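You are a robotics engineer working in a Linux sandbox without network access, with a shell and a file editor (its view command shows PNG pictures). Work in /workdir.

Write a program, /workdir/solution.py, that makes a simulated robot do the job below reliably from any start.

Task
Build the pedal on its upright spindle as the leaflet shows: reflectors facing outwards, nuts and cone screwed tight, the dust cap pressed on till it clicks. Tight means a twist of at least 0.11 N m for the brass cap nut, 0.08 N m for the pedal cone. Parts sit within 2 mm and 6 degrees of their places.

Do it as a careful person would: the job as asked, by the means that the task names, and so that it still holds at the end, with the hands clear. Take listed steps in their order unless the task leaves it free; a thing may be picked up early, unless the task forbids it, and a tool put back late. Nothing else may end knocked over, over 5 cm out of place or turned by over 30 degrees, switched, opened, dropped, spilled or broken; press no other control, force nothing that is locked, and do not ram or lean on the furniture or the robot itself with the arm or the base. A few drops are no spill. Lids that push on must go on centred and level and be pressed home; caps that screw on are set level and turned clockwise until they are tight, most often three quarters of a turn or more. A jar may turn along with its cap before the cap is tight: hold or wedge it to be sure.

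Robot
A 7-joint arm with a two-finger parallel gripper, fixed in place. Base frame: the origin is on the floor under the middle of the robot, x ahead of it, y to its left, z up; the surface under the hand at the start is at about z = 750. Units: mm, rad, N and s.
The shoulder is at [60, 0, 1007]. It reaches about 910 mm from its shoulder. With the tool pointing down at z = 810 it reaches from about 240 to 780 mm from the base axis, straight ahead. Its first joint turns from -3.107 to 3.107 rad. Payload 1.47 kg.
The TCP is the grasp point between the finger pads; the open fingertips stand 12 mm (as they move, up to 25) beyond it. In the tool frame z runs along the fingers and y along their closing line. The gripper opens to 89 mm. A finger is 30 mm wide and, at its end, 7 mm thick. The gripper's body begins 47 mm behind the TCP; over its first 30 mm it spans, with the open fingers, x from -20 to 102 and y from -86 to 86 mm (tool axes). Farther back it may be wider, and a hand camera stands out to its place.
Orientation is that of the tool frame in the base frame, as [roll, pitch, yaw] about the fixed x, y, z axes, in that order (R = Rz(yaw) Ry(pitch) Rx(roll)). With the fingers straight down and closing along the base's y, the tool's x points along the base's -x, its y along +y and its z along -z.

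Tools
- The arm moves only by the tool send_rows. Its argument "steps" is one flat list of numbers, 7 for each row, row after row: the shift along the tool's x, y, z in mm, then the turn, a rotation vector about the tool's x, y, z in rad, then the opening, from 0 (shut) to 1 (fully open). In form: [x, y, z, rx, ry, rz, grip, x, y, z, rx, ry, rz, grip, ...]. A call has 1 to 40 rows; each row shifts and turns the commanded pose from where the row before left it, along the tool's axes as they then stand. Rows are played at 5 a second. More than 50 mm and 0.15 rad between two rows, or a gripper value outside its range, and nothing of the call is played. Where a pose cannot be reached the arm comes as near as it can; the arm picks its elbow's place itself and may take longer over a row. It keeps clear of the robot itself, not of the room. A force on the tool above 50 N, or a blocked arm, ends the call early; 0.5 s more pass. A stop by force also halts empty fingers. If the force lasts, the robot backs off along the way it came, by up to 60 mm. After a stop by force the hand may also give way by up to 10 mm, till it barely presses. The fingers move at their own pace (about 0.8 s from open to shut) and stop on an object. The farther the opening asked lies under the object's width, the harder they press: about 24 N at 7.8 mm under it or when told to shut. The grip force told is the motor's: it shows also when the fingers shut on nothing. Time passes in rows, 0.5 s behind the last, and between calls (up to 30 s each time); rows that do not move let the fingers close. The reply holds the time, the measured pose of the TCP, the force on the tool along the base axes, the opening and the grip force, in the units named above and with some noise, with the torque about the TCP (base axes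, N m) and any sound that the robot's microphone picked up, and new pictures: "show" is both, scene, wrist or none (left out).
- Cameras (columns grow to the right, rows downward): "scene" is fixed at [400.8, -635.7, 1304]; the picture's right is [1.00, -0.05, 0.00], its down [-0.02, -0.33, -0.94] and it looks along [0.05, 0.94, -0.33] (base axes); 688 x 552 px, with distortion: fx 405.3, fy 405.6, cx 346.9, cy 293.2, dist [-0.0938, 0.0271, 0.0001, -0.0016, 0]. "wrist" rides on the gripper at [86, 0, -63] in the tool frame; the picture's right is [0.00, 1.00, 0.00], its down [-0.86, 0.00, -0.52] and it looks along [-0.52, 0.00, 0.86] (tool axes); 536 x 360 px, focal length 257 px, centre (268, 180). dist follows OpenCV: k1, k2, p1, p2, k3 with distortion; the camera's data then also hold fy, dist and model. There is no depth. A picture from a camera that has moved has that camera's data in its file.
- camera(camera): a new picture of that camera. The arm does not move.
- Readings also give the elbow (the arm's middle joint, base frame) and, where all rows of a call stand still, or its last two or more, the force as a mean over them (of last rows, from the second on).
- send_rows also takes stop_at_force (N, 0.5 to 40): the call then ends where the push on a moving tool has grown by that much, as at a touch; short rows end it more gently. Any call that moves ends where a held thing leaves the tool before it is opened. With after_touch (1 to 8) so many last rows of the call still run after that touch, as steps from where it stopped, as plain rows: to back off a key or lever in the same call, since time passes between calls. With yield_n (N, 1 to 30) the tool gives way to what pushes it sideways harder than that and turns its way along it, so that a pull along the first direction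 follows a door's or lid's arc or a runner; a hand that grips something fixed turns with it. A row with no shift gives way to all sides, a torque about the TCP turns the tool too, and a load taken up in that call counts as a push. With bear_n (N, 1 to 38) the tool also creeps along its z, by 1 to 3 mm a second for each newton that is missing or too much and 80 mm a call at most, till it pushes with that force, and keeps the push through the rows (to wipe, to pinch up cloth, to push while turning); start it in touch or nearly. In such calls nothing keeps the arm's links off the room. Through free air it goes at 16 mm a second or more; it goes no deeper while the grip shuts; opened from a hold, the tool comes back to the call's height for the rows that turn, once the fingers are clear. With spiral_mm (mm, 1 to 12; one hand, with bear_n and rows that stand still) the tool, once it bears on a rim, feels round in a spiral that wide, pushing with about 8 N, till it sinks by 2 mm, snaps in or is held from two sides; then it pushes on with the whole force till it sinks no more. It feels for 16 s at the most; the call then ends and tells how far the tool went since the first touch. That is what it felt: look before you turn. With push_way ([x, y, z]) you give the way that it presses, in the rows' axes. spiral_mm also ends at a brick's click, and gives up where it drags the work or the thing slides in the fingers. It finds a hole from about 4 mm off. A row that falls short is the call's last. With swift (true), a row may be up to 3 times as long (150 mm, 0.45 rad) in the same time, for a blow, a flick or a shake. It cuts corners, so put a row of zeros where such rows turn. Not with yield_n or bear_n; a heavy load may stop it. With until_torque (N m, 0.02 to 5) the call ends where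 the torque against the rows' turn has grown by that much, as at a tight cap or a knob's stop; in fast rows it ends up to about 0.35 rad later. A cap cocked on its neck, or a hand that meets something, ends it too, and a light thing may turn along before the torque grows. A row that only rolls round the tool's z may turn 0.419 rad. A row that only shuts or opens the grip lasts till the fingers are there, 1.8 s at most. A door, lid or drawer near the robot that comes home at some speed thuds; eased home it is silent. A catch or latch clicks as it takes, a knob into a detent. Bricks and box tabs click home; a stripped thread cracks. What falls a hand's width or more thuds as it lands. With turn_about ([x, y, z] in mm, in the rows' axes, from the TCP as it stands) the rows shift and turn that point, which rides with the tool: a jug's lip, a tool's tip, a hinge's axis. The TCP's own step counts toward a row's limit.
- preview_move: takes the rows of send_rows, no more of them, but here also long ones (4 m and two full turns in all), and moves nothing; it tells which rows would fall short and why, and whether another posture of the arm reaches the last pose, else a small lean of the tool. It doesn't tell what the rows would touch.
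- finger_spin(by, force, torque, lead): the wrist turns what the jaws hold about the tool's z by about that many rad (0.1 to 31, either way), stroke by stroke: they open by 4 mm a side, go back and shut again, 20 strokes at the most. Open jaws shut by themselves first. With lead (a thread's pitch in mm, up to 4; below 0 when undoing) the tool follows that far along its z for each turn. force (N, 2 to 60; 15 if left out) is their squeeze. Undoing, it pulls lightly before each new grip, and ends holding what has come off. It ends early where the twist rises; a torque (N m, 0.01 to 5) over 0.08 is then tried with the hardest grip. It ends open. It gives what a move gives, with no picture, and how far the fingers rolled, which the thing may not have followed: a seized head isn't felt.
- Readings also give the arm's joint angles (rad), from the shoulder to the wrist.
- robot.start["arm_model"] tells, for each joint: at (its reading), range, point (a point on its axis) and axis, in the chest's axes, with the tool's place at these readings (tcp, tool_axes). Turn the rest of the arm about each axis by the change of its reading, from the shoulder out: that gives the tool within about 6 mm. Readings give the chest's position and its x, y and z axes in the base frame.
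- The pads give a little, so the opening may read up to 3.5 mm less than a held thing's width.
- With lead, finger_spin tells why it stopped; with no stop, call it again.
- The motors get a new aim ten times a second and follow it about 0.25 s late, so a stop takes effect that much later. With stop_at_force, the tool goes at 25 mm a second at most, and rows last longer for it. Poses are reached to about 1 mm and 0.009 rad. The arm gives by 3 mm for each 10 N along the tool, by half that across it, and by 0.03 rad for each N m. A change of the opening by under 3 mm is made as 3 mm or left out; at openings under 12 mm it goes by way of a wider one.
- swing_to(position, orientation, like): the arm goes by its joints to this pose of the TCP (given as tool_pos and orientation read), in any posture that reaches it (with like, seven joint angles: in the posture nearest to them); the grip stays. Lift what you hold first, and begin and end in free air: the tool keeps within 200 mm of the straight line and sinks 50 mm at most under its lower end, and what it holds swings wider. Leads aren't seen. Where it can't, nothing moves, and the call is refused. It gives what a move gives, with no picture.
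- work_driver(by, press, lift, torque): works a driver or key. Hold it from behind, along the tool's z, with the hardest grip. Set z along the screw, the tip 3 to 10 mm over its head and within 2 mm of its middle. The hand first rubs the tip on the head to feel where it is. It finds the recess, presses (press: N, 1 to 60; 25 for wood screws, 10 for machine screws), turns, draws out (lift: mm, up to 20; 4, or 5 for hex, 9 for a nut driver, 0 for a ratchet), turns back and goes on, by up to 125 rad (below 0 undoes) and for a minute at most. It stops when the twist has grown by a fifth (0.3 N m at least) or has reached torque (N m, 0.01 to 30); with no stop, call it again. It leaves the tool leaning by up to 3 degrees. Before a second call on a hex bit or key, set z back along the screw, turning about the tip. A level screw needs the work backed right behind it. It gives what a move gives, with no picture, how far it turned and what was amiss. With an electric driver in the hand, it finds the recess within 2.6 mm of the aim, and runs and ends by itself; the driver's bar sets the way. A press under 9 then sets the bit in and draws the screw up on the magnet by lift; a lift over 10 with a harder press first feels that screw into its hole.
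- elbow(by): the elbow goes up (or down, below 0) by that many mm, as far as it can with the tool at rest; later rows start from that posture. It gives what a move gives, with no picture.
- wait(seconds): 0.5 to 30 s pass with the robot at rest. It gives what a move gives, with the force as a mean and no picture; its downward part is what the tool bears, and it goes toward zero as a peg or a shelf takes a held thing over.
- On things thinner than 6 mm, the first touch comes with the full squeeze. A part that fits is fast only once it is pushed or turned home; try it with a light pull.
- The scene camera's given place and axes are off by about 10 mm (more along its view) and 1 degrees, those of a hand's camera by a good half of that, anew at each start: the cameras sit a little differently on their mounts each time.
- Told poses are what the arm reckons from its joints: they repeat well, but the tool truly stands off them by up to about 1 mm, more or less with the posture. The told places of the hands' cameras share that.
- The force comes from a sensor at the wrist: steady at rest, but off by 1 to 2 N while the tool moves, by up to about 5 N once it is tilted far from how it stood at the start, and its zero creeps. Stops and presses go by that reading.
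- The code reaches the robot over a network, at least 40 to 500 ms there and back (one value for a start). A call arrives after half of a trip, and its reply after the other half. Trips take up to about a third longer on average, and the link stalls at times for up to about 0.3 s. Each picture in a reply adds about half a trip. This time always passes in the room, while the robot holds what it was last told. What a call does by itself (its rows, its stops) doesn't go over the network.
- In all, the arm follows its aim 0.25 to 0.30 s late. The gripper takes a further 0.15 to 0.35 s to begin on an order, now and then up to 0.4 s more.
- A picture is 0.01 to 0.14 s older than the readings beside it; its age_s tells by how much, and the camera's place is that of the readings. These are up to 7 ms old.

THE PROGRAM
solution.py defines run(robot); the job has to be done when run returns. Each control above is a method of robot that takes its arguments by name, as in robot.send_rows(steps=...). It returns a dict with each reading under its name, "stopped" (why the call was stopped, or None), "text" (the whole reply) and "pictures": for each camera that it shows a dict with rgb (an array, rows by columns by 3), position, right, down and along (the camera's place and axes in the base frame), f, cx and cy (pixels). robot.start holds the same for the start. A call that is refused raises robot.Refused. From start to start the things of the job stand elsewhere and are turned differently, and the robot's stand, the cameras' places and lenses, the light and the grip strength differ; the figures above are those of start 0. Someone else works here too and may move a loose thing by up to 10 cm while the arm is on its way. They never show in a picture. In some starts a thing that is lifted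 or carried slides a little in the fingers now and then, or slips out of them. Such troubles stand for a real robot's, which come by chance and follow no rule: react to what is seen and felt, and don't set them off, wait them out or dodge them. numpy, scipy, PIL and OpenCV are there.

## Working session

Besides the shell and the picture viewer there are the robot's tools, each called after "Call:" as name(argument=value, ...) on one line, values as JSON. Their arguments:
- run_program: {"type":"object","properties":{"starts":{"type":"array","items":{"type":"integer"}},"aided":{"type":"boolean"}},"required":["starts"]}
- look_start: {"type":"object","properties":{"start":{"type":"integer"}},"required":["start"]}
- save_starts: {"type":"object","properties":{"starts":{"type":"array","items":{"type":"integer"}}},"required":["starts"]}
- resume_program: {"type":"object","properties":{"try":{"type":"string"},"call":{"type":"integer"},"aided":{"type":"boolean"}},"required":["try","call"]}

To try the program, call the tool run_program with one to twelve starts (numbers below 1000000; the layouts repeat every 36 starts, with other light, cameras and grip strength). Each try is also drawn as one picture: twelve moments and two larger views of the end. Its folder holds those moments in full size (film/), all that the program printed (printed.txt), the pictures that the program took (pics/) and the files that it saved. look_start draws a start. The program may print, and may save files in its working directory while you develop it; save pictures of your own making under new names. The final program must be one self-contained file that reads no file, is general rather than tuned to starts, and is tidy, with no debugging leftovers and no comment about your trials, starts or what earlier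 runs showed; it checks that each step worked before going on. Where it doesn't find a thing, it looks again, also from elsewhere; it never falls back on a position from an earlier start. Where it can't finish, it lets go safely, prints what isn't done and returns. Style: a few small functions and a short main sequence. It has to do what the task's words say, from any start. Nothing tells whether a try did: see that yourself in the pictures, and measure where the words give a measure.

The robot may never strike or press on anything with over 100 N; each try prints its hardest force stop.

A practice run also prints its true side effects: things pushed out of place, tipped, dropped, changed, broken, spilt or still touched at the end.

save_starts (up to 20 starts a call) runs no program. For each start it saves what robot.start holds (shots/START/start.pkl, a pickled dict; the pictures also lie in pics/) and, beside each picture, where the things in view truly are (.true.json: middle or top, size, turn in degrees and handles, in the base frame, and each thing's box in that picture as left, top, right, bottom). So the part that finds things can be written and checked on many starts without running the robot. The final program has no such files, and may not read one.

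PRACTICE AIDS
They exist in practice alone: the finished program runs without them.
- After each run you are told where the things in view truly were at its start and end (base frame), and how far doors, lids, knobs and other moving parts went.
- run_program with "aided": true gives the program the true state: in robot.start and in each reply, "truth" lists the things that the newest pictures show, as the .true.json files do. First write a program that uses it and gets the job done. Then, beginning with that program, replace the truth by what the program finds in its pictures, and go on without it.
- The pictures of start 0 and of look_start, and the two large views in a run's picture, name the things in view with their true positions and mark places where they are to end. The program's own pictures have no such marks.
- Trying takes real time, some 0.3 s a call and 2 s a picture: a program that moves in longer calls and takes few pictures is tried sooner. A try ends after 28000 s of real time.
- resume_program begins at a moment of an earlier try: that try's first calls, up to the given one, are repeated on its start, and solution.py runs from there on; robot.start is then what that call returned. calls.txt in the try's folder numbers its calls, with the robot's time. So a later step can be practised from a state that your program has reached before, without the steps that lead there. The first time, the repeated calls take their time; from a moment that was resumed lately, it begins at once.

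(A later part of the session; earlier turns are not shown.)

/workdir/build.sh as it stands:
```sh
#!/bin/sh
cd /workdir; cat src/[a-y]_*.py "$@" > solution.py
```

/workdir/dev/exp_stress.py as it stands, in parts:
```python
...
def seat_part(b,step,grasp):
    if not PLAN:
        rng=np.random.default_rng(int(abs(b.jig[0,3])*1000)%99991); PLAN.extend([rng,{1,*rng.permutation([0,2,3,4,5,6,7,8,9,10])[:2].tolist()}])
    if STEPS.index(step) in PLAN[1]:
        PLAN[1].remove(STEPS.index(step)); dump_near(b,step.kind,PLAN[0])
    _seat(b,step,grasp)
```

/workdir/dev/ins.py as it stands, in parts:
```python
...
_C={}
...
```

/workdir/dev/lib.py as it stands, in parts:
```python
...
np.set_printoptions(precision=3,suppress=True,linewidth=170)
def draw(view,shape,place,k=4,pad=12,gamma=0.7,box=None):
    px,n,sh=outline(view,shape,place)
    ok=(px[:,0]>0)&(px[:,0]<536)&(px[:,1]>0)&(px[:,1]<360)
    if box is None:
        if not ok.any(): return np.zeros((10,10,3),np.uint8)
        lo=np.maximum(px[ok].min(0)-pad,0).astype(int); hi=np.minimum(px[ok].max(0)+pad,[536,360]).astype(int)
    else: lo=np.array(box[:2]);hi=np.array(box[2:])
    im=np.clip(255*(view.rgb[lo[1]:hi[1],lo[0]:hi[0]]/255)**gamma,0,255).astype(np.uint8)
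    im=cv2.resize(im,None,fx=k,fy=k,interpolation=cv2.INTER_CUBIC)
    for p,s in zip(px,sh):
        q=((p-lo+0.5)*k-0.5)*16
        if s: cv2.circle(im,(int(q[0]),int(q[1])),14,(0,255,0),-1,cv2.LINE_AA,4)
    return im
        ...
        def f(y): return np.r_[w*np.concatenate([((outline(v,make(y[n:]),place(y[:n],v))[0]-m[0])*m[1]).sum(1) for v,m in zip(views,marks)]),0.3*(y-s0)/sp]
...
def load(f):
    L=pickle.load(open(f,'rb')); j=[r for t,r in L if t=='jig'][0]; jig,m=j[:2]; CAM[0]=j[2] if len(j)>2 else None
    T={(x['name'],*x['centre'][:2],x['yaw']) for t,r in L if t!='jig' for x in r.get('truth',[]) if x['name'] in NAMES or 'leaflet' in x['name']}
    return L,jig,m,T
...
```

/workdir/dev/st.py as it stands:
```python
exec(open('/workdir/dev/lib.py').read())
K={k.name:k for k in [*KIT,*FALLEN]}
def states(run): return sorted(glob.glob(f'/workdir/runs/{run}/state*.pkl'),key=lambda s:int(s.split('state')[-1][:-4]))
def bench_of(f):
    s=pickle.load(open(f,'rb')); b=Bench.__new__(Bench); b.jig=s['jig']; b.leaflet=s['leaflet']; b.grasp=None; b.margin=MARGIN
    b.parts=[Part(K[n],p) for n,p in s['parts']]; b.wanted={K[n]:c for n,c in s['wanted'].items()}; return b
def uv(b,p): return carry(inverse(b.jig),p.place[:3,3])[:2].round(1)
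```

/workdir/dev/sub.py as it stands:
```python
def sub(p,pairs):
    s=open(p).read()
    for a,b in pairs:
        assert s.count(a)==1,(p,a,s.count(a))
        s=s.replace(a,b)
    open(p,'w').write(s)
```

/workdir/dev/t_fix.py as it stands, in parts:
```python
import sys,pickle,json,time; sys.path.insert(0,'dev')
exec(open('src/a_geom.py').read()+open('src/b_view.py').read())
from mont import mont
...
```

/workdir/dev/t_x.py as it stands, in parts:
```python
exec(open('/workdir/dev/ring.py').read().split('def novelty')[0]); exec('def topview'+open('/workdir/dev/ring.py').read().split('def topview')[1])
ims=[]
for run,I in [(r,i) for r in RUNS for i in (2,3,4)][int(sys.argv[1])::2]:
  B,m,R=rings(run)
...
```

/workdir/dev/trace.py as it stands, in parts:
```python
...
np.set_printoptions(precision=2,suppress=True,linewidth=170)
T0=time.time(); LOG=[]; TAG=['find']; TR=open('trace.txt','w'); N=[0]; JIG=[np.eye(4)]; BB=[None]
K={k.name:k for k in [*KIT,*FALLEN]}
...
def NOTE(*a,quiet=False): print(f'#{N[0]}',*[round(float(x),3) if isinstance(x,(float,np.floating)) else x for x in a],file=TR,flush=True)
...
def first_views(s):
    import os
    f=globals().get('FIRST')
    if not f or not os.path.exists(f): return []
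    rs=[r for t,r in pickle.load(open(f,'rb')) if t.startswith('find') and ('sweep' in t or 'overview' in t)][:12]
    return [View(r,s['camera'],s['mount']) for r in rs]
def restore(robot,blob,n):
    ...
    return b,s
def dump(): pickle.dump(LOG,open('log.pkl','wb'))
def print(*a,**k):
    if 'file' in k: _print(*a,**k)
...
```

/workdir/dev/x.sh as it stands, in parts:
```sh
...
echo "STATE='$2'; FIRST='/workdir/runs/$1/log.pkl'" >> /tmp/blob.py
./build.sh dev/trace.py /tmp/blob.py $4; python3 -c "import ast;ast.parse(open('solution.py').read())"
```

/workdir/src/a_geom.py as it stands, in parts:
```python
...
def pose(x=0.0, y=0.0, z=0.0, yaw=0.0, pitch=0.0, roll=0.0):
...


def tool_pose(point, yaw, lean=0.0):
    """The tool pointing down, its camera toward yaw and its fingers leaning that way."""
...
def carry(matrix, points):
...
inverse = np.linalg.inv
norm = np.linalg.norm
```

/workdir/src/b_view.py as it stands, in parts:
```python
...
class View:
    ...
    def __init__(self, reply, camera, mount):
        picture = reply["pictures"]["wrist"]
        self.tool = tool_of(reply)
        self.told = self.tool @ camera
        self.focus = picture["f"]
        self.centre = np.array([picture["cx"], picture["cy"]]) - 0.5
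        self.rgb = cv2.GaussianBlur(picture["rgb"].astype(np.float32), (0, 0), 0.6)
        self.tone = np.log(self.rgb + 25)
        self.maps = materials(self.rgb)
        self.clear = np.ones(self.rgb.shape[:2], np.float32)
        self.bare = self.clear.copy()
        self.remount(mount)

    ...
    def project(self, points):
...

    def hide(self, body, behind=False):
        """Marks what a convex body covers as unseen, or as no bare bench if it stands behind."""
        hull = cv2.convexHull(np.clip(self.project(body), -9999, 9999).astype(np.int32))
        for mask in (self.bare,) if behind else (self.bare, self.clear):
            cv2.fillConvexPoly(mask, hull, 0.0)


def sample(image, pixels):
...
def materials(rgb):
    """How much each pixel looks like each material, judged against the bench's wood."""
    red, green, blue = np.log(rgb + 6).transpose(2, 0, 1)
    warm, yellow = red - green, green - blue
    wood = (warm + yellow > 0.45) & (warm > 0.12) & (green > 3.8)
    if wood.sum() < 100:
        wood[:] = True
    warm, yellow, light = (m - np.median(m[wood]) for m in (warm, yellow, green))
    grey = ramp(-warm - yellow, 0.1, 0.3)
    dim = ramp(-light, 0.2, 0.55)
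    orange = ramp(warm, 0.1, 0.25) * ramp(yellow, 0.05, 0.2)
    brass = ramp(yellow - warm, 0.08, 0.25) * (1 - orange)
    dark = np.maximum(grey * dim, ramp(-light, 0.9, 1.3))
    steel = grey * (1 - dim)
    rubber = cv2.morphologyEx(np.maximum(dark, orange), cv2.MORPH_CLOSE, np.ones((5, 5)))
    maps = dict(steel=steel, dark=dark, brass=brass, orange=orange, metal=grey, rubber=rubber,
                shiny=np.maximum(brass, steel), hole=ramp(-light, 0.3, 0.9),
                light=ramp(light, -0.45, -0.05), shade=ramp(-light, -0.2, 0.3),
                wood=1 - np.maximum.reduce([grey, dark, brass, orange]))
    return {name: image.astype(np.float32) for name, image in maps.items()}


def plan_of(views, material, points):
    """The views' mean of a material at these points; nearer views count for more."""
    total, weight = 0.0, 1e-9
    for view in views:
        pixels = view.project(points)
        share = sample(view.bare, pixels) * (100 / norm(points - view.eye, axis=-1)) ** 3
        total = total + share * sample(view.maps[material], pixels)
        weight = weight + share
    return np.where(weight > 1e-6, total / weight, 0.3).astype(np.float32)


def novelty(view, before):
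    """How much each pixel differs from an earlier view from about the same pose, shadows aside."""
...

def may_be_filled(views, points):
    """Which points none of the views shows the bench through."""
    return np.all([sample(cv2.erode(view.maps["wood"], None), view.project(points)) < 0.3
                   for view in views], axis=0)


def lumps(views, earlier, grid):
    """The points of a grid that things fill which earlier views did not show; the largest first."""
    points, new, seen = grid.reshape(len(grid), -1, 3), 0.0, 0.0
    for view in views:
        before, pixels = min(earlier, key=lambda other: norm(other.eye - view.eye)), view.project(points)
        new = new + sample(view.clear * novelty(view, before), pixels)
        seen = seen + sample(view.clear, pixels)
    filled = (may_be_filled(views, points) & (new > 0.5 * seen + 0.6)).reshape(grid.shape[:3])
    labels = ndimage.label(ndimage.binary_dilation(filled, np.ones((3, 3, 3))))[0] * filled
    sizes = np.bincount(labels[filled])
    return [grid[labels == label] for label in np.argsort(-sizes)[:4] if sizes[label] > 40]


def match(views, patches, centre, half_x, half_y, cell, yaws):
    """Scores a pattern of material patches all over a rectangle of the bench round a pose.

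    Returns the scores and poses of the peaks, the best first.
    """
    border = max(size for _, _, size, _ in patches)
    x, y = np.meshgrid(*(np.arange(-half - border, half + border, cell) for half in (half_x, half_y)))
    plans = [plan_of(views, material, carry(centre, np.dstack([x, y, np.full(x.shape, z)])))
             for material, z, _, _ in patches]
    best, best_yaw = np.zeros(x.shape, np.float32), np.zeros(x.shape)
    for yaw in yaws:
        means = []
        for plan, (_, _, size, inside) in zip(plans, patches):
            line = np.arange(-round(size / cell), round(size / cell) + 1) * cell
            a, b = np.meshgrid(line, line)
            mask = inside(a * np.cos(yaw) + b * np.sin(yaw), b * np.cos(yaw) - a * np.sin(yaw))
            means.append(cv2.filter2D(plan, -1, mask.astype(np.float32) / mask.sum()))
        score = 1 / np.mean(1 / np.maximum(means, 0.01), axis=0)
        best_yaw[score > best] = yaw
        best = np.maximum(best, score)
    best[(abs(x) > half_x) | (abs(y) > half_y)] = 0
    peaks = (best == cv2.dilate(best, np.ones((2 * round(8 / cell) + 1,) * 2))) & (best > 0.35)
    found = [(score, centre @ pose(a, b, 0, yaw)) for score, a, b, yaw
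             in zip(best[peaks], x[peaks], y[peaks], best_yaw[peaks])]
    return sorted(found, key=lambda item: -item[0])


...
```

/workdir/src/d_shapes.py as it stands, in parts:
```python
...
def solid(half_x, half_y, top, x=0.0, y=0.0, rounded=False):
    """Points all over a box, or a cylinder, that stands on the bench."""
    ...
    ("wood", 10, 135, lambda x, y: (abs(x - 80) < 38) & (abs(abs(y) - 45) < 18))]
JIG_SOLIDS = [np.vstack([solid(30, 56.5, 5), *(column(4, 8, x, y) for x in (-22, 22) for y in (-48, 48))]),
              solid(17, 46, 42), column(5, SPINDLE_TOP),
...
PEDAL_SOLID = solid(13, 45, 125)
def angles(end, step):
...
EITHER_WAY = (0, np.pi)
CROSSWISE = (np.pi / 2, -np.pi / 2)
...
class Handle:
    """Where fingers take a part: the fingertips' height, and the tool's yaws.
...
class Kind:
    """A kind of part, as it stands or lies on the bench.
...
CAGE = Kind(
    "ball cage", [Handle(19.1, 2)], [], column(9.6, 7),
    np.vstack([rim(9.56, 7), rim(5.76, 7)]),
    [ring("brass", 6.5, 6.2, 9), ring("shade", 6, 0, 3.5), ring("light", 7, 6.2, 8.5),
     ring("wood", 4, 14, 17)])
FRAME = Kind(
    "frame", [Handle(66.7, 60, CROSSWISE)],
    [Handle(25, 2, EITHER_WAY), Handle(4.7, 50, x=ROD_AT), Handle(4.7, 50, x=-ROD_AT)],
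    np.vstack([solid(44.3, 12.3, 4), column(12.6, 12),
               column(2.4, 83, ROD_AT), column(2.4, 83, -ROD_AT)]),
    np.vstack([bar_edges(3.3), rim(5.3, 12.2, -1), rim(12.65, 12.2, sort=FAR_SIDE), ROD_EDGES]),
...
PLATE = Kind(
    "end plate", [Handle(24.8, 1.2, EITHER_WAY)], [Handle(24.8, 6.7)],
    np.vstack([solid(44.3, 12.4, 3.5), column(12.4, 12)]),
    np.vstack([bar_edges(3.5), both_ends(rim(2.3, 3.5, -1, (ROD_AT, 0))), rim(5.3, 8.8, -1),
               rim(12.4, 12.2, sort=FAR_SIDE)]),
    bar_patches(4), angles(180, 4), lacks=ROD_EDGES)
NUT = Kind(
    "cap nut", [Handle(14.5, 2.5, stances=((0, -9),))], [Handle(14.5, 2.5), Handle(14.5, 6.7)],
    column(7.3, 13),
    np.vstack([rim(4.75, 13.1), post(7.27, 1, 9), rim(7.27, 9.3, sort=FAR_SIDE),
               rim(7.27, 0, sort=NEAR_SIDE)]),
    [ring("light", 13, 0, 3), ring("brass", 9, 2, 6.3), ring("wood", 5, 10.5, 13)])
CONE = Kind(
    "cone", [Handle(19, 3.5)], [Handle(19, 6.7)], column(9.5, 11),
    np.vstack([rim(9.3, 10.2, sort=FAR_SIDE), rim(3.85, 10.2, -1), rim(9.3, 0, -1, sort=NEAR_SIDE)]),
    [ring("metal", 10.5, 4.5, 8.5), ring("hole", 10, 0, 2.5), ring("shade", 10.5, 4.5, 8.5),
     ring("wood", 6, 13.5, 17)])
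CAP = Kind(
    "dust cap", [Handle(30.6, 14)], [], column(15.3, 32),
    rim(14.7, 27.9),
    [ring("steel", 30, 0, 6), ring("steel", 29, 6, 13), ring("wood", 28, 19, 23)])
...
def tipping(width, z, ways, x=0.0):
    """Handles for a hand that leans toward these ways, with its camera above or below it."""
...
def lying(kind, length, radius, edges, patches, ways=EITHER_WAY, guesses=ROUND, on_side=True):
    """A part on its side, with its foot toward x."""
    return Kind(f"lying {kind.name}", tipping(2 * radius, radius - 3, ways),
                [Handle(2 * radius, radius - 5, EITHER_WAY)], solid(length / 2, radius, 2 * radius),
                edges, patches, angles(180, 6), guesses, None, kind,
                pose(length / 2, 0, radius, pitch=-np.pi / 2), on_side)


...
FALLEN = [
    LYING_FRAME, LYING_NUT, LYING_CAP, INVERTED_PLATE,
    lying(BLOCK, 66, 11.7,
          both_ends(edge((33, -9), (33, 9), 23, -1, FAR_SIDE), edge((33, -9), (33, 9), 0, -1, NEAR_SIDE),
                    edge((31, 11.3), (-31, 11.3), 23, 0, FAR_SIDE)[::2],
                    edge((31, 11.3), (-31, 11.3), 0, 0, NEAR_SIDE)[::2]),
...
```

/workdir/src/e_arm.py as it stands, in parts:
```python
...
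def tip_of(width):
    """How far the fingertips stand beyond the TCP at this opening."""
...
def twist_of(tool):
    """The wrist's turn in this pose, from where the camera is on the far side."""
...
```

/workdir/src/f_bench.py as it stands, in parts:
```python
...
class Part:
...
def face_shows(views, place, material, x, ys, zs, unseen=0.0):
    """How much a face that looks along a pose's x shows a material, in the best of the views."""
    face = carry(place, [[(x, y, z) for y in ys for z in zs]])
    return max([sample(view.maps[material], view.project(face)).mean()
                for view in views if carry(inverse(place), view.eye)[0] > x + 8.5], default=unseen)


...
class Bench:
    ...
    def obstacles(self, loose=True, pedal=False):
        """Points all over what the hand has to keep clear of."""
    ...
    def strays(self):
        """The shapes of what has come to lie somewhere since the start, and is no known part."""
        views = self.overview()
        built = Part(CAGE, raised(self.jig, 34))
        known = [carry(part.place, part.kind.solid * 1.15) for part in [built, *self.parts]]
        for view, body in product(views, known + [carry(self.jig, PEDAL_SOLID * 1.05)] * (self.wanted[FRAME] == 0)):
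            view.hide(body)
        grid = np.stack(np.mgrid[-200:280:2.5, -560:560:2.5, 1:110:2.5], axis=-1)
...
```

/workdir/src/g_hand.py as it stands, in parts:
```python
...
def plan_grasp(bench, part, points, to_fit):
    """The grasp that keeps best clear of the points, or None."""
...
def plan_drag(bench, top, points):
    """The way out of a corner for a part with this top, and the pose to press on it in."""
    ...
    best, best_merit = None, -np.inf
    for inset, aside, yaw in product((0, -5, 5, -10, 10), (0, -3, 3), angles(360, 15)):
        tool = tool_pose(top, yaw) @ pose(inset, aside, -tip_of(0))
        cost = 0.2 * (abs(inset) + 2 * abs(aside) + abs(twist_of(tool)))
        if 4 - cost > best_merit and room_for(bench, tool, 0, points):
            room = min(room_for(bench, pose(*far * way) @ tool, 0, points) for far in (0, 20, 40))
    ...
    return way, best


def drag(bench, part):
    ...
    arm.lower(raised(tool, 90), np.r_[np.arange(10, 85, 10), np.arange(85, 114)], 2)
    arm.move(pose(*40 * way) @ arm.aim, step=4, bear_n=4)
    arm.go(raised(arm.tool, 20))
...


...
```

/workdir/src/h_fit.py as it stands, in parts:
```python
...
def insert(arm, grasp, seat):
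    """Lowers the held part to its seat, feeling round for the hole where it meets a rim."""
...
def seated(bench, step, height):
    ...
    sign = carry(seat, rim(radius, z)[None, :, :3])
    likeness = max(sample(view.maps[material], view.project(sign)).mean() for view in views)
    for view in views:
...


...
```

```bash
cd /workdir && cat > /tmp/e.py <<'E'
import sys; sys.path.insert(0,'/workdir/dev')
from sub import sub
s=open('src/b_view.py').read()
old=s[s.index('def may_be_filled'):s.index('def match(')]
sub('src/b_view.py',[('''        self.rgb = cv2.GaussianBlur(picture["rgb"].astype(np.float32), (0, 0), 0.6)
        self.tone = np.log(self.rgb + 25)
        self.maps = materials(self.rgb)
        self.clear = np.ones(self.rgb.shape[:2], np.float32)
''','''        rgb = cv2.GaussianBlur(picture["rgb"].astype(np.float32), (0, 0), 0.6)
        self.tone = np.log(rgb + 25)
        self.maps = materials(rgb)
        self.clear = np.ones(rgb.shape[:2], np.float32)
'''),
('''    def hide(self, body''','''    def shows(self, material, points):
        """How much the view shows of a material at these points, from 0 to 1."""
        return sample(self.maps[material], self.project(points)) / 255

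    def hide(self, body'''),
('''    return {name: image.astype(np.float32) for name, image in maps.items()}''','''    maps["open"] = cv2.erode(maps["wood"], None)
    return {name: np.uint8(255 * image + 0.5) for name, image in maps.items()}'''),
('''        pixels = view.project(points)
        share = sample(view.bare, pixels) * (100 / norm(points - view.eye, axis=-1)) ** 3
        total = total + share * sample(view.maps[material], pixels)
''','''        pixels = view.project(points)
        share = sample(view.bare, pixels) * (100 / norm(points - view.eye, axis=-1)) ** 3
        total = total + share * sample(view.maps[material], pixels) / 255
'''),
(old,'''def may_be_filled(views, points):
    """Which of these points none of the views shows open bench through."""
    return np.all([view.shows("open", points) < 0.3 for view in views], axis=0)


def lumps(views, earlier, corner, size, cell=2.5):
    """The points in a box that things fill which earlier views did not show; the largest lump first."""
    votes = [view.clear * (novelty(view, min(earlier, key=lambda other: norm(other.eye - view.eye))) - 0.5)
             for view in views]
    slab, filled = np.dstack(np.mgrid[:1, :size[1]:cell, :size[2]:cell][:, 0]), []
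    for x in np.arange(0, size[0], cell):
        points = carry(corner @ pose(x), slab)
        new = sum(sample(vote, view.project(points)) for view, vote in zip(views, votes)) > 0.6
        filled.append(new & may_be_filled(views, points))
    labels = ndimage.label(ndimage.binary_dilation(filled, np.ones((3, 3, 3))))[0] * filled
    sizes = np.bincount(labels[labels > 0])
    return [carry(corner, cell * np.argwhere(labels == label))
            for label in np.argsort(-sizes)[:4] if sizes[label] > 40]


''')])
s=open('src/f_bench.py').read()
old=s[s.index('        built = Part(CAGE'):]
sub('src/f_bench.py',[("sample(view.maps[material], view.project(face)).mean()","view.shows(material, face).mean()"),
(old,'''        built = PEDAL_SOLID if self.wanted[FRAME] == 0 else CAGE.solid + [0, 0, 33]
        for place, body in [(self.jig, built), *((part.place, part.kind.solid) for part in self.parts)]:
            for view in views:
                view.hide(carry(place, body + 2 * np.sign(body - body.mean(0))))
        return lumps(views, self.first_views, self.jig @ pose(-200, -560, 1), (480, 1120, 110))
''')])
sub('src/h_fit.py',[("sample(view.maps[material], view.project(sign)).mean()","view.shows(material, sign).mean()")])
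sub('dev/lib.py',[("def draw(view","View.rgb=property(lambda s: np.exp(s.tone)-25)\ndef readlog(f):\n    L=[]; h=open(f,'rb')\n    while h.peek(1): L+=pickle.load(h)\n    return L\ndef draw(view"),("L=pickle.load(open(f,'rb')); j=","L=readlog(f); j=")])
sub('dev/trace.py',[("T0=time.time(); LOG=[];","class _L:\n    f=open('log.pkl','wb')\n    def append(s,x): pickle.dump([x],s.f); s.f.flush()\nT0=time.time(); LOG=_L();"),
("def dump(): pickle.dump(LOG,open('log.pkl','wb'))","def dump():\n    import resource; NOTE('peak MB',resource.getrusage(0).ru_maxrss//1024)"),
("    rs=[r for t,r in pickle.load(open(f,'rb')) if t.startswith('find') and ('sweep' in t or 'overview' in t)][:12]\n","    rs=[]; h=open(f,'rb')\n    while len(rs)<12 and h.peek(1): rs+=[r for t,r in pickle.load(h) if t.startswith('find') and ('sweep' in t or 'overview' in t)]\n    rs=rs[:12]\n")])
E
python3 /tmp/e.py; sed -i 's/\[int(sys.argv\[1\])::2\]/[int(sys.argv[1]):8:2]/' dev/t_x.py; python3 dev/t_x.py 0 2>&1 | cut -c1-200 | tail -5
for s in 203 214; do grep -E '^#[0-9]+ (lump|drag|>>>|take stray|inspect)' runs/050_start$s/trace.txt | sed -n '11,70p' | grep -A2 -E 'lump|drag|stray|Stopped' | cut -c1-150; echo; done
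```

```text
049_start200 ring2 end plate [1012] 1.3 8.7 (186, 182, 'w', 47, 61, 'z', 12)
049_start200 ring4 cap nut [298] 1.4 3.8 (246, 14, 'w', 20, 34, 'z', 32)
049_start201 ring3 barrel [573] 1.3 4.9 (347, 5, 'w', 19, 33, 'z', 40)
049_start202 ring2 end plate [3814] 1.4 10.9 (892, 1, 'w', 37, 51, 'z', 20)
#305 lump 1298 [-137.74  -38.91   17.55] [106.08 102.56  37.5 ]
#312 inspect [-154.99  -37.55    0.  ] None
#314 take stray part [-155.61  -36.92    0.  ] lean 0.0 14.0 False
#334 inspect [ -80. -330.    0.] ('lying frame', array([ -85.43, -334.81,    0.  ]), np.float64(1.3138521376393746))
#334 >>> Looking again: the frame was not found.
--
#500 lump 1322 [82.54 63.36 25.46] [63.84 63.45 47.5 ]
#507 inspect [82.49 62.49  0.  ] None
#507 drag stray part [ 0.7  -0.71  0.  ] -0.79 [ 0.    0.   72.76]
#523 inspect [107.05  38.96   0.  ] None
#523 >>> Looking again: the rubber block was not found.
--
#583 lump 1376 [91.79 57.28 21.99] [58.55 84.8  47.5 ]
#590 inspect [91.89 60.62  0.  ] None
#592 take stray part [91.9  60.62  0.  ] lean 0.0 14.0 False
#612 inspect [-20. 250.   0.] ('lying rubber block', array([-19.22, 254.2 ,   0.  ]), np.float64(0.8749477038524358))
#612 >>> Looking again: the rubber block was not found.
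--
#697 drag lying rubber block [-0.97 -0.25  0.  ] -1.052 [ 0.    0.   47.66]
#713 inspect [  77.86 -117.98    0.  ] ('lying rubber block', array([  76.99, -119.43,    0.  ]), np.float64(2.2173834791434364))
#736 inspect [-20. 250.   0.] ('rubber block', array([-20.39, 248.49,   0.  ]), np.float64(2.608337279705927))

#300 lump 2665 [  2.45 -61.37  35.81] [ 47.48 107.92 107.5 ]
#307 inspect [ -7.52 -78.75   0.  ] None
#310 take stray part [ -7.52 -78.75   0.  ] lean 0.0 14.0 False
#329 inspect [-80. 370.   0.] ('frame', array([-76.59, 370.61,   0.  ]), np.float64(1.295348628694501))
#329 >>> Looking again: the frame was not found.
--
#651 >>> Stopped: there is no room for the fingers at the lying cap nut. Not done: second cap nut, upper ball cage, cone, dust cap.
```

```bash
cd /workdir && grep -E '^#[0-9]+ (inspect|take|>>>)' runs/050_start214/trace.txt | tail -6 | cut -c1-170; cat > dev/t_y.py <<'E'
exec(open('/workdir/dev/ins.py').read())
b=bench_of(states('050_start214')[-1]); base=[p for p in b.parts if p.kind is not NUT]
rng=np.random.default_rng(0)
kinds=[k for k in FALLEN if k.name in('lying cap nut','lying cone','lying ball cage','lying dust cap','lying barrel','lying rubber block','inverted cap nut')]+[NUT,CAGE,CONE,CAP,PLATE]
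fix=carry(inverse(b.jig),b.obstacles(False))
for k in kinds:
    res=[]
    while len(res)<12:
        p=pose(rng.uniform(-60,140),rng.uniform(-85,85),0,rng.uniform(0,6.28)); s=carry(p,k.solid)
        from scipy.spatial import cKDTree
        d=cKDTree(fix[:,:2]).query(s[:,:2])[0].min()
        if not 1.5<d<6: continue
        part=Part(k,b.jig@p); b.parts=[part]
        g=plan_grasp(b,part,b.obstacles(),False); b.parts=[]
        res.append('g' if g else 'd' if plan_drag(b,carry(part.place,[0,0,k.solid[:,2].max()]),b.obstacles())[1] is not None else str(tuple(int(a) for a in p[:2,3])))
    print(k.name,*res,flush=True)
E
time python3 dev/t_y.py | cut -c1-200
```

```text
#551 inspect [105.5  31.5   0. ] ('inverted cap nut', array([104.22,  32.12,   0.  ]), np.float64(0.0))
#553 take cap nut [ -64.8  -158.88    0.  ] lean 0.0 14.0 True
#619 take inverted cap nut [104.22  32.12   0.  ] lean 0.0 14.0 False
#625 >>> Looking again: the part slipped out of the fingers.
#651 inspect [-27.  71.   0.] ('lying cap nut', array([-26.29,  67.66,   0.  ]), np.float64(-2.038201388477218))
#651 >>> Stopped: there is no room for the fingers at the lying cap nut. Not done: second cap nut, upper ball cage, cone, dust cap.
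lying cap nut d (37, 66) (58, -27) g (21, 69) d d (19, 69) (-41, 13) g g g
lying dust cap g g d d g d d d g g g g
lying rubber block d g g d g g d d g g g d
lying barrel g g g g (-47, 44) g g g g g g (-47, 42)
lying cone d g g g (39, 54) g (46, -28) g g g (-40, -66) g
lying ball cage d d (-41, -32) g (46, -24) (61, -35) (3, -71) g (-43, 30) g d g
inverted cap nut g g g g g d (54, -26) g d (60, 31) g g
cap nut (55, -23) (-39, 32) (40, 34) (-39, -8) (40, 42) (-39, 18) g g g g g d
ball cage g g g g g g g d g g g (42, -46)
cone g g (43, -27) g g g g g g g (3, -68) g
dust cap g g g g g g g g g g g g
end plate g g g g g g g g g g g g
real	6m57.279s
user	6m11.233s
sys	0m41.157s
```

```bash
cd /workdir && cat > /tmp/e.py <<'E'
import sys; sys.path.insert(0,'/workdir/dev')
from sub import sub
sub('src/d_shapes.py',[("solid(30, 56.5, 5)","solid(30, 56.5, 4.5)"),
('''    return Kind(f"lying {kind.name}", tipping(2 * radius, radius - 3, ways),
                [Handle(2 * radius, radius - 5, EITHER_WAY)], solid(length / 2, radius, 2 * radius),
                edges, patches, angles(180, 6), guesses, None, kind,
''','''    spares = [Handle(2 * radius, radius - 5, EITHER_WAY), Handle(2 * radius, 6.7, EITHER_WAY),
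              Handle(length, 6.7, CROSSWISE)]
    return Kind(f"lying {kind.name}", tipping(2 * radius, radius - 3, ways), spares,
                solid(length / 2, radius, 2 * radius), edges, patches, angles(180, 6), guesses, None, kind,
''')])
sub('src/g_hand.py',[('''    for inset, aside, yaw in product((0, -5, 5, -10, 10), (0, -3, 3), angles(360, 15)):
        tool = tool_pose(top, yaw) @ pose(inset, aside, -tip_of(0))
        cost = 0.2 * (abs(inset) + 2 * abs(aside) + abs(twist_of(tool)))
''','''    stances = (0, 0), (0, -5), (0, 5), (0, -10), (0, 10), (0.3, 12), (-0.3, -12), (0.6, 13), (-0.6, -13)
    for (lean, inset), aside, yaw in product(stances, (0, -3, 3), angles(360, 15)):
        tool = tool_pose(top, yaw, lean) @ pose(inset, aside, -tip_of(0))
        cost = 3 * abs(lean) + 0.2 * (abs(inset) + 2 * abs(aside) + abs(twist_of(tool)))
'''),
("step=4, bear_n=4)","step=4, bear_n=4, push_way=(-tool[2, :3]).tolist())")])
E
python3 /tmp/e.py
sed -i "s/^kinds=.*/kinds=[K[n] for n in sys.argv[1:]]/; s/^for k in kinds:/for k in kinds:\n    rng=np.random.default_rng(len(k.name))/" dev/t_y.py
(python3 dev/t_y.py 'lying cap nut' 'lying cone' 'lying barrel' > /tmp/o1 2>&1 &); python3 dev/t_y.py 'lying ball cage' 'cap nut' 'inverted cap nut' 2>&1 | cut -c1-200; sleep 20; cut -c1-200 /tmp/o1
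```

```text
lying ball cage (122, -24) d d g g g g (53, 23) d d d d
cap nut d g (61, 23) g g d g g g g g d
inverted cap nut d d g d g (42, -29) g g g g g g
lying cap nut d (45, 26) g d g g d g g d g d
lying cone d d d (41, -29) d g g g g g g d
lying barrel g g g g g d g g g g g d
```

```bash
cd /workdir && sed -i 's/rng.permutation(\[0,2,3,4,5,6,7,8,9,10\])\[:2\].tolist()/rng.permutation([2,3,4,5,10])[:1].tolist(),*rng.permutation([6,7,8,9])[:2].tolist()/' dev/exp_stress.py && ./build.sh dev/trace.py dev/exp_stress.py && python3 -c "import ast;ast.parse(open('solution.py').read())"
```

```text
(no output)
```

Call:
run_program(starts=[201,202,205,207,211,213,214,228,230,231], aided=true)

```text
start 201: the program ran to its end; ended at 1278 s after 535 calls; force stops 0; side effects: none; picture: runs/051_start201/film.png
truly, at the start (base frame, mm): pedal ball cage middle [321.0, 248.0, 753.0], turned -127.0 degrees; pedal frame middle [224.0, 392.0, 791.0], turned 11.0 degrees; pedal barrel middle [369.0, 274.0, 778.0], turned -110.0 degrees; rubber pedal block middle [386.0, 597.0, 783.0], turned 78.0 degrees; rubber pedal block middle [453.0, 434.0, 783.0], turned -116.0 degrees; pedal end plate middle [701.0, 169.0, 756.0], turned 30.0 degrees; pedal ball cage middle [658.0, 223.0, 753.0], turned -116.0 degrees; brass cap nut middle [556.0, 48.0, 756.0], turned 112.0 degrees; brass cap nut middle [455.0, 216.0, 756.0], turned 57.0 degrees; pedal cone middle [613.0, 171.0, 755.0], turned -103.0 degrees; pedal dust cap middle [555.0, 284.0, 766.0], turned -55.0 degrees; pedal leaflet middle [646.0, 458.0, 883.0], turned -46.0 degrees
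truly, at the end (base frame, mm): pedal frame middle [438.0, 325.0, 827.0], turned -46.0 degrees; pedal barrel middle [438.0, 325.0, 827.0], turned 180.0 degrees; rubber pedal block middle [460.0, 302.0, 823.0], turned -46.0 degrees; rubber pedal block middle [416.0, 348.0, 823.0], turned 135.0 degrees; pedal end plate middle [438.0, 325.0, 862.0], turned -46.0 degrees; brass cap nut middle [557.0, 399.0, 758.0], turned 4.0 degrees; brass cap nut middle [417.0, 348.0, 866.0], turned -27.0 degrees; pedal cone middle [613.0, 171.0, 755.0], turned -103.0 degrees; pedal dust cap middle [555.0, 284.0, 766.0], turned -55.0 degrees; pedal leaflet middle [646.0, 458.0, 883.0], turned -46.0 degrees
[151] Looking again: PRACTICE DROP frame.
[212] Looking again: PRACTICE DROP barrel.
[329] Looking again: the barrel was not found.
[508] Looking again: PRACTICE DROP cap nut.
[532] Stopped: there is no room for the fingers at the lying cap nut. Not done: second cap nut, upper ball cage, cone, dust cap.

start 202: the program ran to its end; ended at 1658 s after 735 calls; force stops 0; side effects: none; picture: runs/051_start202/film.png
truly, at the start (base frame, mm): pedal frame middle [355.0, 578.0, 791.0], turned 67.0 degrees; pedal barrel middle [236.0, 648.0, 778.0], turned -137.0 degrees; rubber pedal block middle [283.0, 534.0, 783.0], turned 121.0 degrees; rubber pedal block middle [440.0, 288.0, 783.0], turned 132.0 degrees; pedal end plate middle [598.0, 135.0, 756.0], turned -177.0 degrees; pedal ball cage middle [402.0, 496.0, 753.0], turned -148.0 degrees; brass cap nut middle [571.0, 319.0, 756.0], turned 93.0 degrees; brass cap nut middle [496.0, 340.0, 756.0], turned -87.0 degrees; pedal cone middle [694.0, 130.0, 755.0], turned 93.0 degrees; pedal dust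 cap middle [662.0, 223.0, 766.0], turned -86.0 degrees
truly, at the end (base frame, mm): pedal frame middle [438.0, 396.0, 827.0], turned 134.0 degrees; pedal barrel middle [438.0, 396.0, 827.0], turned 74.0 degrees; rubber pedal block middle [461.0, 374.0, 823.0], turned -46.0 degrees; rubber pedal block middle [416.0, 419.0, 823.0], turned 135.0 degrees; pedal end plate middle [438.0, 396.0, 862.0], turned -46.0 degrees; brass cap nut middle [460.0, 374.0, 866.0], turned 149.0 degrees; brass cap nut middle [417.0, 418.0, 866.0], turned -124.0 degrees; pedal dust cap middle [438.0, 396.0, 876.0], turned 33.0 degrees; pedal leaflet middle [614.0, 573.0, 883.0], turned -43.0 degrees
truly, parts that move: light switch rocker turns from -7 (shut) to 7 (open) degrees: 7 at the start, 7 to 7 on the way, 7 at the end
[174] Looking again: PRACTICE DROP frame.
[231] Looking again: PRACTICE DROP barrel.
[394] Looking again: PRACTICE DROP cap nut.
[629] Looking again: PRACTICE DROP cone.
[732] The pedal is built.

start 205: the program ran to its end; ended at 1331 s after 609 calls; force stops 0; side effects: none; picture: runs/051_start205/film.png
truly, at the start (base frame, mm): pedal ball cage middle [452.0, 435.0, 753.0], turned 44.0 degrees; pedal frame middle [228.0, 378.0, 791.0], turned 12.0 degrees; pedal barrel middle [363.0, 509.0, 778.0], turned 65.0 degrees; rubber pedal block middle [467.0, 231.0, 783.0], turned -107.0 degrees; rubber pedal block middle [225.0, 629.0, 783.0], turned 3.0 degrees; pedal end plate middle [633.0, 252.0, 756.0], turned 115.0 degrees; pedal ball cage middle [331.0, 265.0, 753.0], turned 141.0 degrees; brass cap nut middle [468.0, 104.0, 756.0], turned 176.0 degrees; brass cap nut middle [613.0, 165.0, 756.0], turned 174.0 degrees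; pedal cone middle [715.0, 48.0, 755.0], turned -46.0 degrees; pedal dust cap middle [507.0, 49.0, 766.0], turned 63.0 degrees; pedal leaflet middle [536.0, 558.0, 883.0], turned -41.0 degrees
truly, at the end (base frame, mm): pedal frame middle [439.0, 325.0, 827.0], turned -46.0 degrees; rubber pedal block middle [417.0, 348.0, 823.0], turned 135.0 degrees; rubber pedal block middle [461.0, 302.0, 823.0], turned -45.0 degrees; pedal end plate middle [438.0, 325.0, 862.0], turned -46.0 degrees; pedal ball cage middle [331.0, 265.0, 753.0], turned 141.0 degrees; brass cap nut middle [545.0, 389.0, 757.0], turned -142.0 degrees; brass cap nut middle [417.0, 347.0, 866.0], turned 102.0 degrees; pedal dust cap middle [507.0, 49.0, 766.0], turned 63.0 degrees; pedal leaflet middle [536.0, 558.0, 883.0], turned -41.0 degrees
[153] Looking again: PRACTICE DROP frame.
[236] Looking again: the part slipped out of the fingers.
[352] Looking again: PRACTICE DROP end plate.
[414] Looking again: PRACTICE DROP cap nut.
[606] Stopped: there is no room for the fingers at the stray part. Not done: second cap nut, upper ball cage, cone, dust cap.

start 207: the program ran to its end; ended at 1496 s after 594 calls; force stops 0; side effects: none; picture: runs/051_start207/film.png
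truly, at the start (base frame, mm): pedal ball cage middle [191.0, 574.0, 753.0], turned -128.0 degrees; pedal frame middle [490.0, 136.0, 791.0], turned 82.0 degrees; pedal barrel middle [307.0, 574.0, 778.0], turned -80.0 degrees; rubber pedal block middle [299.0, 443.0, 783.0], turned 21.0 degrees; rubber pedal block middle [386.0, 197.0, 783.0], turned -6.0 degrees; pedal end plate middle [523.0, 255.0, 756.0], turned 74.0 degrees; pedal ball cage middle [214.0, 370.0, 753.0], turned 0.0 degrees; brass cap nut middle [565.0, 95.0, 756.0], turned 135.0 degrees; brass cap nut middle [358.0, 443.0, 756.0], turned -72.0 degrees; pedal cone middle [643.0, 194.0, 755.0], turned -50.0 degrees; pedal dust cap middle [588.0, 166.0, 766.0], turned -127.0 degrees; pedal leaflet middle [609.0, 429.0, 883.0], turned -42.0 degrees
truly, at the end (base frame, mm): pedal ball cage middle [191.0, 574.0, 753.0], turned -128.0 degrees; pedal frame middle [555.0, 344.0, 791.0], turned 100.0 degrees; pedal barrel middle [307.0, 574.0, 778.0], turned -80.0 degrees; rubber pedal block middle [299.0, 443.0, 783.0], turned 21.0 degrees; rubber pedal block middle [386.0, 197.0, 783.0], turned -6.0 degrees; pedal end plate middle [523.0, 255.0, 756.0], turned 74.0 degrees; pedal cone middle [643.0, 194.0, 755.0], turned -50.0 degrees; pedal dust cap middle [588.0, 166.0, 766.0], turned -127.0 degrees
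[152] Looking again: PRACTICE DROP frame.
[276] Looking again: the fingers did not close on the part.
[426] Looking again: the frame was not found.
[565] Looking again: the fingers did not close on the part.
[591] Stopped: the arm was stopped: stopped in row 8: the arm was blocked (arm near the robot's body); the commanded pose is now the measured one. Not done: frame, barrel, first rubber block, second rubber block, end plate, first cap nut, second cap nut, upper ball cage, cone, dust cap.

start 211: the program ran to its end; ended at 581 s after 196 calls; force stops 0; side effects: none; picture: runs/051_start211/film.png
truly, at the start (base frame, mm): pedal ball cage middle [400.0, 460.0, 753.0], turned -116.0 degrees; pedal frame middle [347.0, 227.0, 791.0], turned -167.0 degrees; pedal barrel middle [384.0, 323.0, 778.0], turned 45.0 degrees; rubber pedal block middle [277.0, 552.0, 783.0], turned 169.0 degrees; rubber pedal block middle [229.0, 400.0, 783.0], turned -139.0 degrees; pedal end plate middle [629.0, 46.0, 756.0], turned 120.0 degrees; pedal ball cage middle [498.0, 395.0, 753.0], turned -143.0 degrees; brass cap nut middle [654.0, 139.0, 756.0], turned 65.0 degrees; brass cap nut middle [466.0, 132.0, 756.0], turned 138.0 degrees; pedal cone middle [740.0, 286.0, 755.0], turned -137.0 degrees; pedal dust cap middle [460.0, 221.0, 766.0], turned -51.0 degrees; pedal leaflet middle [554.0, 550.0, 883.0], turned -45.0 degrees
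truly, at the end (base frame, mm): pedal frame middle [537.0, 321.0, 758.0], turned 69.0 degrees; pedal barrel middle [156.0, 495.0, 778.0], turned 120.0 degrees; rubber pedal block middle [277.0, 552.0, 783.0], turned 169.0 degrees; rubber pedal block middle [229.0, 400.0, 783.0], turned -139.0 degrees; pedal end plate middle [629.0, 46.0, 756.0], turned 120.0 degrees; pedal cone middle [740.0, 286.0, 755.0], turned -137.0 degrees; pedal dust cap middle [460.0, 221.0, 766.0], turned -51.0 degrees
[172] Looking again: PRACTICE DROP frame.
[193] Stopped: the arm was stopped: stopped in row 11: the arm was blocked (arm near the robot's body); the commanded pose is now the measured one. Not done: frame, barrel, first rubber block, second rubber block, end plate, first cap nut, second cap nut, upper ball cage, cone, dust cap.

start 213: the program ran to its end; ended at 2026 s after 822 calls; force stops 0; side effects: none; picture: runs/051_start213/film.png
truly, at the start (base frame, mm): pedal ball cage middle [654.0, 228.0, 753.0], turned 23.0 degrees; pedal frame middle [450.0, 368.0, 791.0], turned -168.0 degrees; pedal barrel middle [382.0, 391.0, 778.0], turned -50.0 degrees; rubber pedal block middle [353.0, 483.0, 783.0], turned -75.0 degrees; rubber pedal block middle [382.0, 171.0, 783.0], turned 129.0 degrees; pedal end plate middle [574.0, 31.0, 756.0], turned -19.0 degrees; pedal ball cage middle [540.0, 217.0, 753.0], turned 46.0 degrees; brass cap nut middle [689.0, 29.0, 756.0], turned 87.0 degrees; brass cap nut middle [493.0, 175.0, 756.0], turned 170.0 degrees; pedal cone middle [581.0, 146.0, 755.0], turned -28.0 degrees; pedal dust cap middle [518.0, 102.0, 766.0], turned 125.0 degrees
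truly, at the end (base frame, mm): pedal frame middle [474.0, 290.0, 827.0], turned 134.0 degrees; pedal barrel middle [474.0, 290.0, 827.0], turned -157.0 degrees; rubber pedal block middle [452.0, 312.0, 823.0], turned 134.0 degrees; rubber pedal block middle [496.0, 267.0, 823.0], turned -45.0 degrees; pedal end plate middle [474.0, 290.0, 862.0], turned -46.0 degrees; brass cap nut middle [496.0, 268.0, 866.0], turned 150.0 degrees; brass cap nut middle [452.0, 312.0, 866.0], turned 102.0 degrees; pedal dust cap middle [474.0, 290.0, 876.0], turned 64.0 degrees; pedal leaflet middle [642.0, 467.0, 883.0], turned -47.0 degrees
[144] Looking again: PRACTICE DROP frame.
[228] Looking again: PRACTICE DROP rubber block.
[438] Looking again: PRACTICE DROP cap nut.
[470] Looking again: the fingers did not close on the part.
[591] Looking again: PRACTICE DROP ball cage.
[707] Looking again: the ball cage was not found.
[819] The pedal is built.

start 214: the program ran to its end; ended at 2575 s after 1052 calls; force stops 0; side effects: none; picture: runs/051_start214/film.png
truly, at the start (base frame, mm): pedal ball cage middle [598.0, 242.0, 753.0], turned 96.0 degrees; pedal frame middle [543.0, 209.0, 791.0], turned 115.0 degrees; pedal barrel middle [403.0, 151.0, 778.0], turned 175.0 degrees; rubber pedal block middle [422.0, 262.0, 783.0], turned 55.0 degrees; rubber pedal block middle [285.0, 539.0, 783.0], turned 15.0 degrees; pedal end plate middle [623.0, 109.0, 756.0], turned -70.0 degrees; pedal ball cage middle [709.0, 53.0, 753.0], turned 58.0 degrees; brass cap nut middle [540.0, 131.0, 756.0], turned 115.0 degrees; brass cap nut middle [346.0, 323.0, 756.0], turned 111.0 degrees; pedal cone middle [482.0, 60.0, 755.0], turned -35.0 degrees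; pedal dust cap middle [467.0, 127.0, 766.0], turned 178.0 degrees
truly, at the end (base frame, mm): pedal frame middle [474.0, 290.0, 827.0], turned 134.0 degrees; pedal barrel middle [474.0, 290.0, 827.0], turned 99.0 degrees; rubber pedal block middle [452.0, 312.0, 823.0], turned 132.0 degrees; rubber pedal block middle [496.0, 267.0, 823.0], turned -46.0 degrees; pedal end plate middle [474.0, 290.0, 862.0], turned -46.0 degrees; pedal ball cage middle [473.0, 290.0, 868.0], turned 143.0 degrees; brass cap nut middle [452.0, 312.0, 866.0], turned 58.0 degrees; brass cap nut middle [495.0, 268.0, 866.0], turned 7.0 degrees; pedal cone middle [474.0, 289.0, 877.0], turned 148.0 degrees; pedal dust cap middle [467.0, 127.0, 766.0], turned 178.0 degrees; pedal leaflet middle [644.0, 482.0, 883.0], turned -44.0 degrees
[167] Looking again: PRACTICE DROP frame.
[279] Looking again: the part slipped out of the fingers.
[332] Looking again: the fingers did not close on the part.
[366] Looking again: the fingers did not close on the part.
[398] Looking again: the fingers did not close on the part.
[521] Looking again: PRACTICE DROP rubber block.
[621] Looking again: PRACTICE DROP cap nut.
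[741] Looking again: the part slipped out of the fingers.
[906] Looking again: PRACTICE DROP cone.
[1049] Stopped: it did not become tight. Not done: cone, dust cap.

start 228: the program ran to its end; ended at 2222 s after 823 calls; force stops 0; side effects: none; picture: runs/051_start228/film.png
truly, at the start (base frame, mm): pedal ball cage middle [365.0, -395.0, 753.0], turned -64.0 degrees; pedal frame middle [526.0, -154.0, 791.0], turned -31.0 degrees; pedal barrel middle [321.0, -231.0, 778.0], turned 96.0 degrees; rubber pedal block middle [325.0, -71.0, 783.0], turned -15.0 degrees; rubber pedal block middle [347.0, 171.0, 783.0], turned -106.0 degrees; pedal end plate middle [453.0, -384.0, 756.0], turned 116.0 degrees; pedal ball cage middle [527.0, -296.0, 753.0], turned -35.0 degrees; brass cap nut middle [379.0, -488.0, 756.0], turned 69.0 degrees; brass cap nut middle [438.0, -34.0, 756.0], turned -100.0 degrees; pedal cone middle [401.0, -308.0, 755.0], turned -151.0 degrees; pedal dust cap middle [494.0, -510.0, 766.0], turned -24.0 degrees; pedal leaflet middle [693.0, -152.0, 883.0], turned -91.0 degrees
truly, at the end (base frame, mm): pedal ball cage middle [365.0, -395.0, 753.0], turned -64.0 degrees; pedal frame middle [440.0, -230.0, 827.0], turned 89.0 degrees; pedal barrel middle [440.0, -230.0, 827.0], turned 49.0 degrees; rubber pedal block middle [439.0, -262.0, 823.0], turned -90.0 degrees; rubber pedal block middle [440.0, -198.0, 823.0], turned 89.0 degrees; pedal end plate middle [440.0, -230.0, 862.0], turned 89.0 degrees; brass cap nut middle [480.0, -279.0, 757.0], turned 105.0 degrees; brass cap nut middle [441.0, -199.0, 866.0], turned 153.0 degrees; pedal cone middle [502.0, 120.0, 755.0], turned -37.0 degrees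; pedal dust cap middle [494.0, -510.0, 766.0], turned -24.0 degrees; pedal leaflet middle [693.0, -152.0, 883.0], turned -91.0 degrees
[169] Looking again: PRACTICE DROP frame.
[295] Looking again: the part slipped out of the fingers.
[348] Looking again: the part slipped out of the fingers.
[389] Looking again: the part slipped out of the fingers.
[496] Looking again: PRACTICE DROP rubber block.
[699] Looking again: PRACTICE DROP cap nut.
[820] Stopped: there is no room for the fingers at the stray part. Not done: second cap nut, upper ball cage, cone, dust cap.

start 230: the program ran to its end; ended at 1096 s after 441 calls; force stops 0; side effects: none; picture: runs/051_start230/film.png
truly, at the start (base frame, mm): pedal ball cage middle [107.0, 437.0, 753.0], turned -145.0 degrees; pedal frame middle [354.0, 378.0, 791.0], turned -157.0 degrees; pedal barrel middle [225.0, 367.0, 778.0], turned -49.0 degrees; rubber pedal block middle [176.0, 477.0, 783.0], turned -120.0 degrees; rubber pedal block middle [214.0, 422.0, 783.0], turned -175.0 degrees; pedal end plate middle [341.0, 189.0, 756.0], turned -151.0 degrees; pedal ball cage middle [529.0, 235.0, 753.0], turned 78.0 degrees; brass cap nut middle [215.0, 327.0, 756.0], turned -74.0 degrees; brass cap nut middle [670.0, 82.0, 756.0], turned -177.0 degrees; pedal cone middle [757.0, 137.0, 755.0], turned -124.0 degrees; pedal dust cap middle [685.0, 143.0, 766.0], turned -107.0 degrees
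truly, at the end (base frame, mm): pedal ball cage middle [107.0, 437.0, 753.0], turned -145.0 degrees; pedal frame middle [442.0, 265.0, 774.0], turned -97.0 degrees; pedal barrel middle [225.0, 367.0, 778.0], turned -49.0 degrees; rubber pedal block middle [176.0, 477.0, 783.0], turned -120.0 degrees; rubber pedal block middle [214.0, 422.0, 783.0], turned -175.0 degrees; pedal end plate middle [495.0, 142.0, 756.0], turned -150.0 degrees; pedal ball cage middle [403.0, 290.0, 787.0], turned 27.0 degrees; brass cap nut middle [215.0, 327.0, 756.0], turned -74.0 degrees; brass cap nut middle [670.0, 82.0, 756.0], turned -177.0 degrees; pedal cone middle [757.0, 137.0, 755.0], turned -124.0 degrees; pedal dust cap middle [685.0, 143.0, 766.0], turned -107.0 degrees
[165] Looking again: the part slipped out of the fingers.
[311] Looking again: the frame was not found.
[354] Looking again: the part slipped out of the fingers.
[413] Looking again: PRACTICE DROP frame.
[438] Stopped: the arm was stopped: stopped in row 6: the arm was blocked (arm near the robot's body); the commanded pose is now the measured one. Not done: frame, barrel, first rubber block, second rubber block, end plate, first cap nut, second cap nut, upper ball cage, cone, dust cap.

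start 231: the program ran to its end; ended at 1634 s after 654 calls; force stops 0; side effects: none; picture: runs/051_start231/film.png
truly, at the start (base frame, mm): pedal ball cage middle [165.0, 572.0, 753.0], turned 170.0 degrees; pedal frame middle [544.0, 390.0, 791.0], turned -150.0 degrees; pedal barrel middle [359.0, 627.0, 778.0], turned 153.0 degrees; rubber pedal block middle [361.0, 498.0, 783.0], turned -5.0 degrees; rubber pedal block middle [291.0, 472.0, 783.0], turned 89.0 degrees; pedal end plate middle [449.0, 259.0, 756.0], turned 131.0 degrees; pedal ball cage middle [482.0, 339.0, 753.0], turned -9.0 degrees; brass cap nut middle [713.0, 455.0, 756.0], turned -38.0 degrees; brass cap nut middle [468.0, 508.0, 756.0], turned 165.0 degrees; pedal cone middle [578.0, 351.0, 755.0], turned -62.0 degrees; pedal dust cap middle [586.0, 237.0, 766.0], turned -105.0 degrees
truly, at the end (base frame, mm): pedal ball cage middle [165.0, 572.0, 753.0], turned 170.0 degrees; pedal frame middle [474.0, 431.0, 827.0], turned -46.0 degrees; pedal barrel middle [474.0, 431.0, 827.0], turned 56.0 degrees; rubber pedal block middle [452.0, 453.0, 823.0], turned 135.0 degrees; rubber pedal block middle [496.0, 408.0, 823.0], turned -46.0 degrees; pedal end plate middle [474.0, 431.0, 862.0], turned -46.0 degrees; brass cap nut middle [452.0, 453.0, 866.0], turned -159.0 degrees; brass cap nut middle [477.0, 593.0, 756.0], turned 7.0 degrees; pedal cone middle [578.0, 351.0, 755.0], turned -62.0 degrees; pedal dust cap middle [586.0, 237.0, 766.0], turned -105.0 degrees; pedal leaflet middle [574.0, 666.0, 883.0], turned -40.0 degrees
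[150] Looking again: the part slipped out of the fingers.
[189] Looking again: PRACTICE DROP frame.
[296] Looking again: PRACTICE DROP barrel.
[485] Looking again: PRACTICE DROP cap nut.
[651] Stopped: there is no room for the fingers at the stray part. Not done: second cap nut, upper ball cage, cone, dust cap.
```

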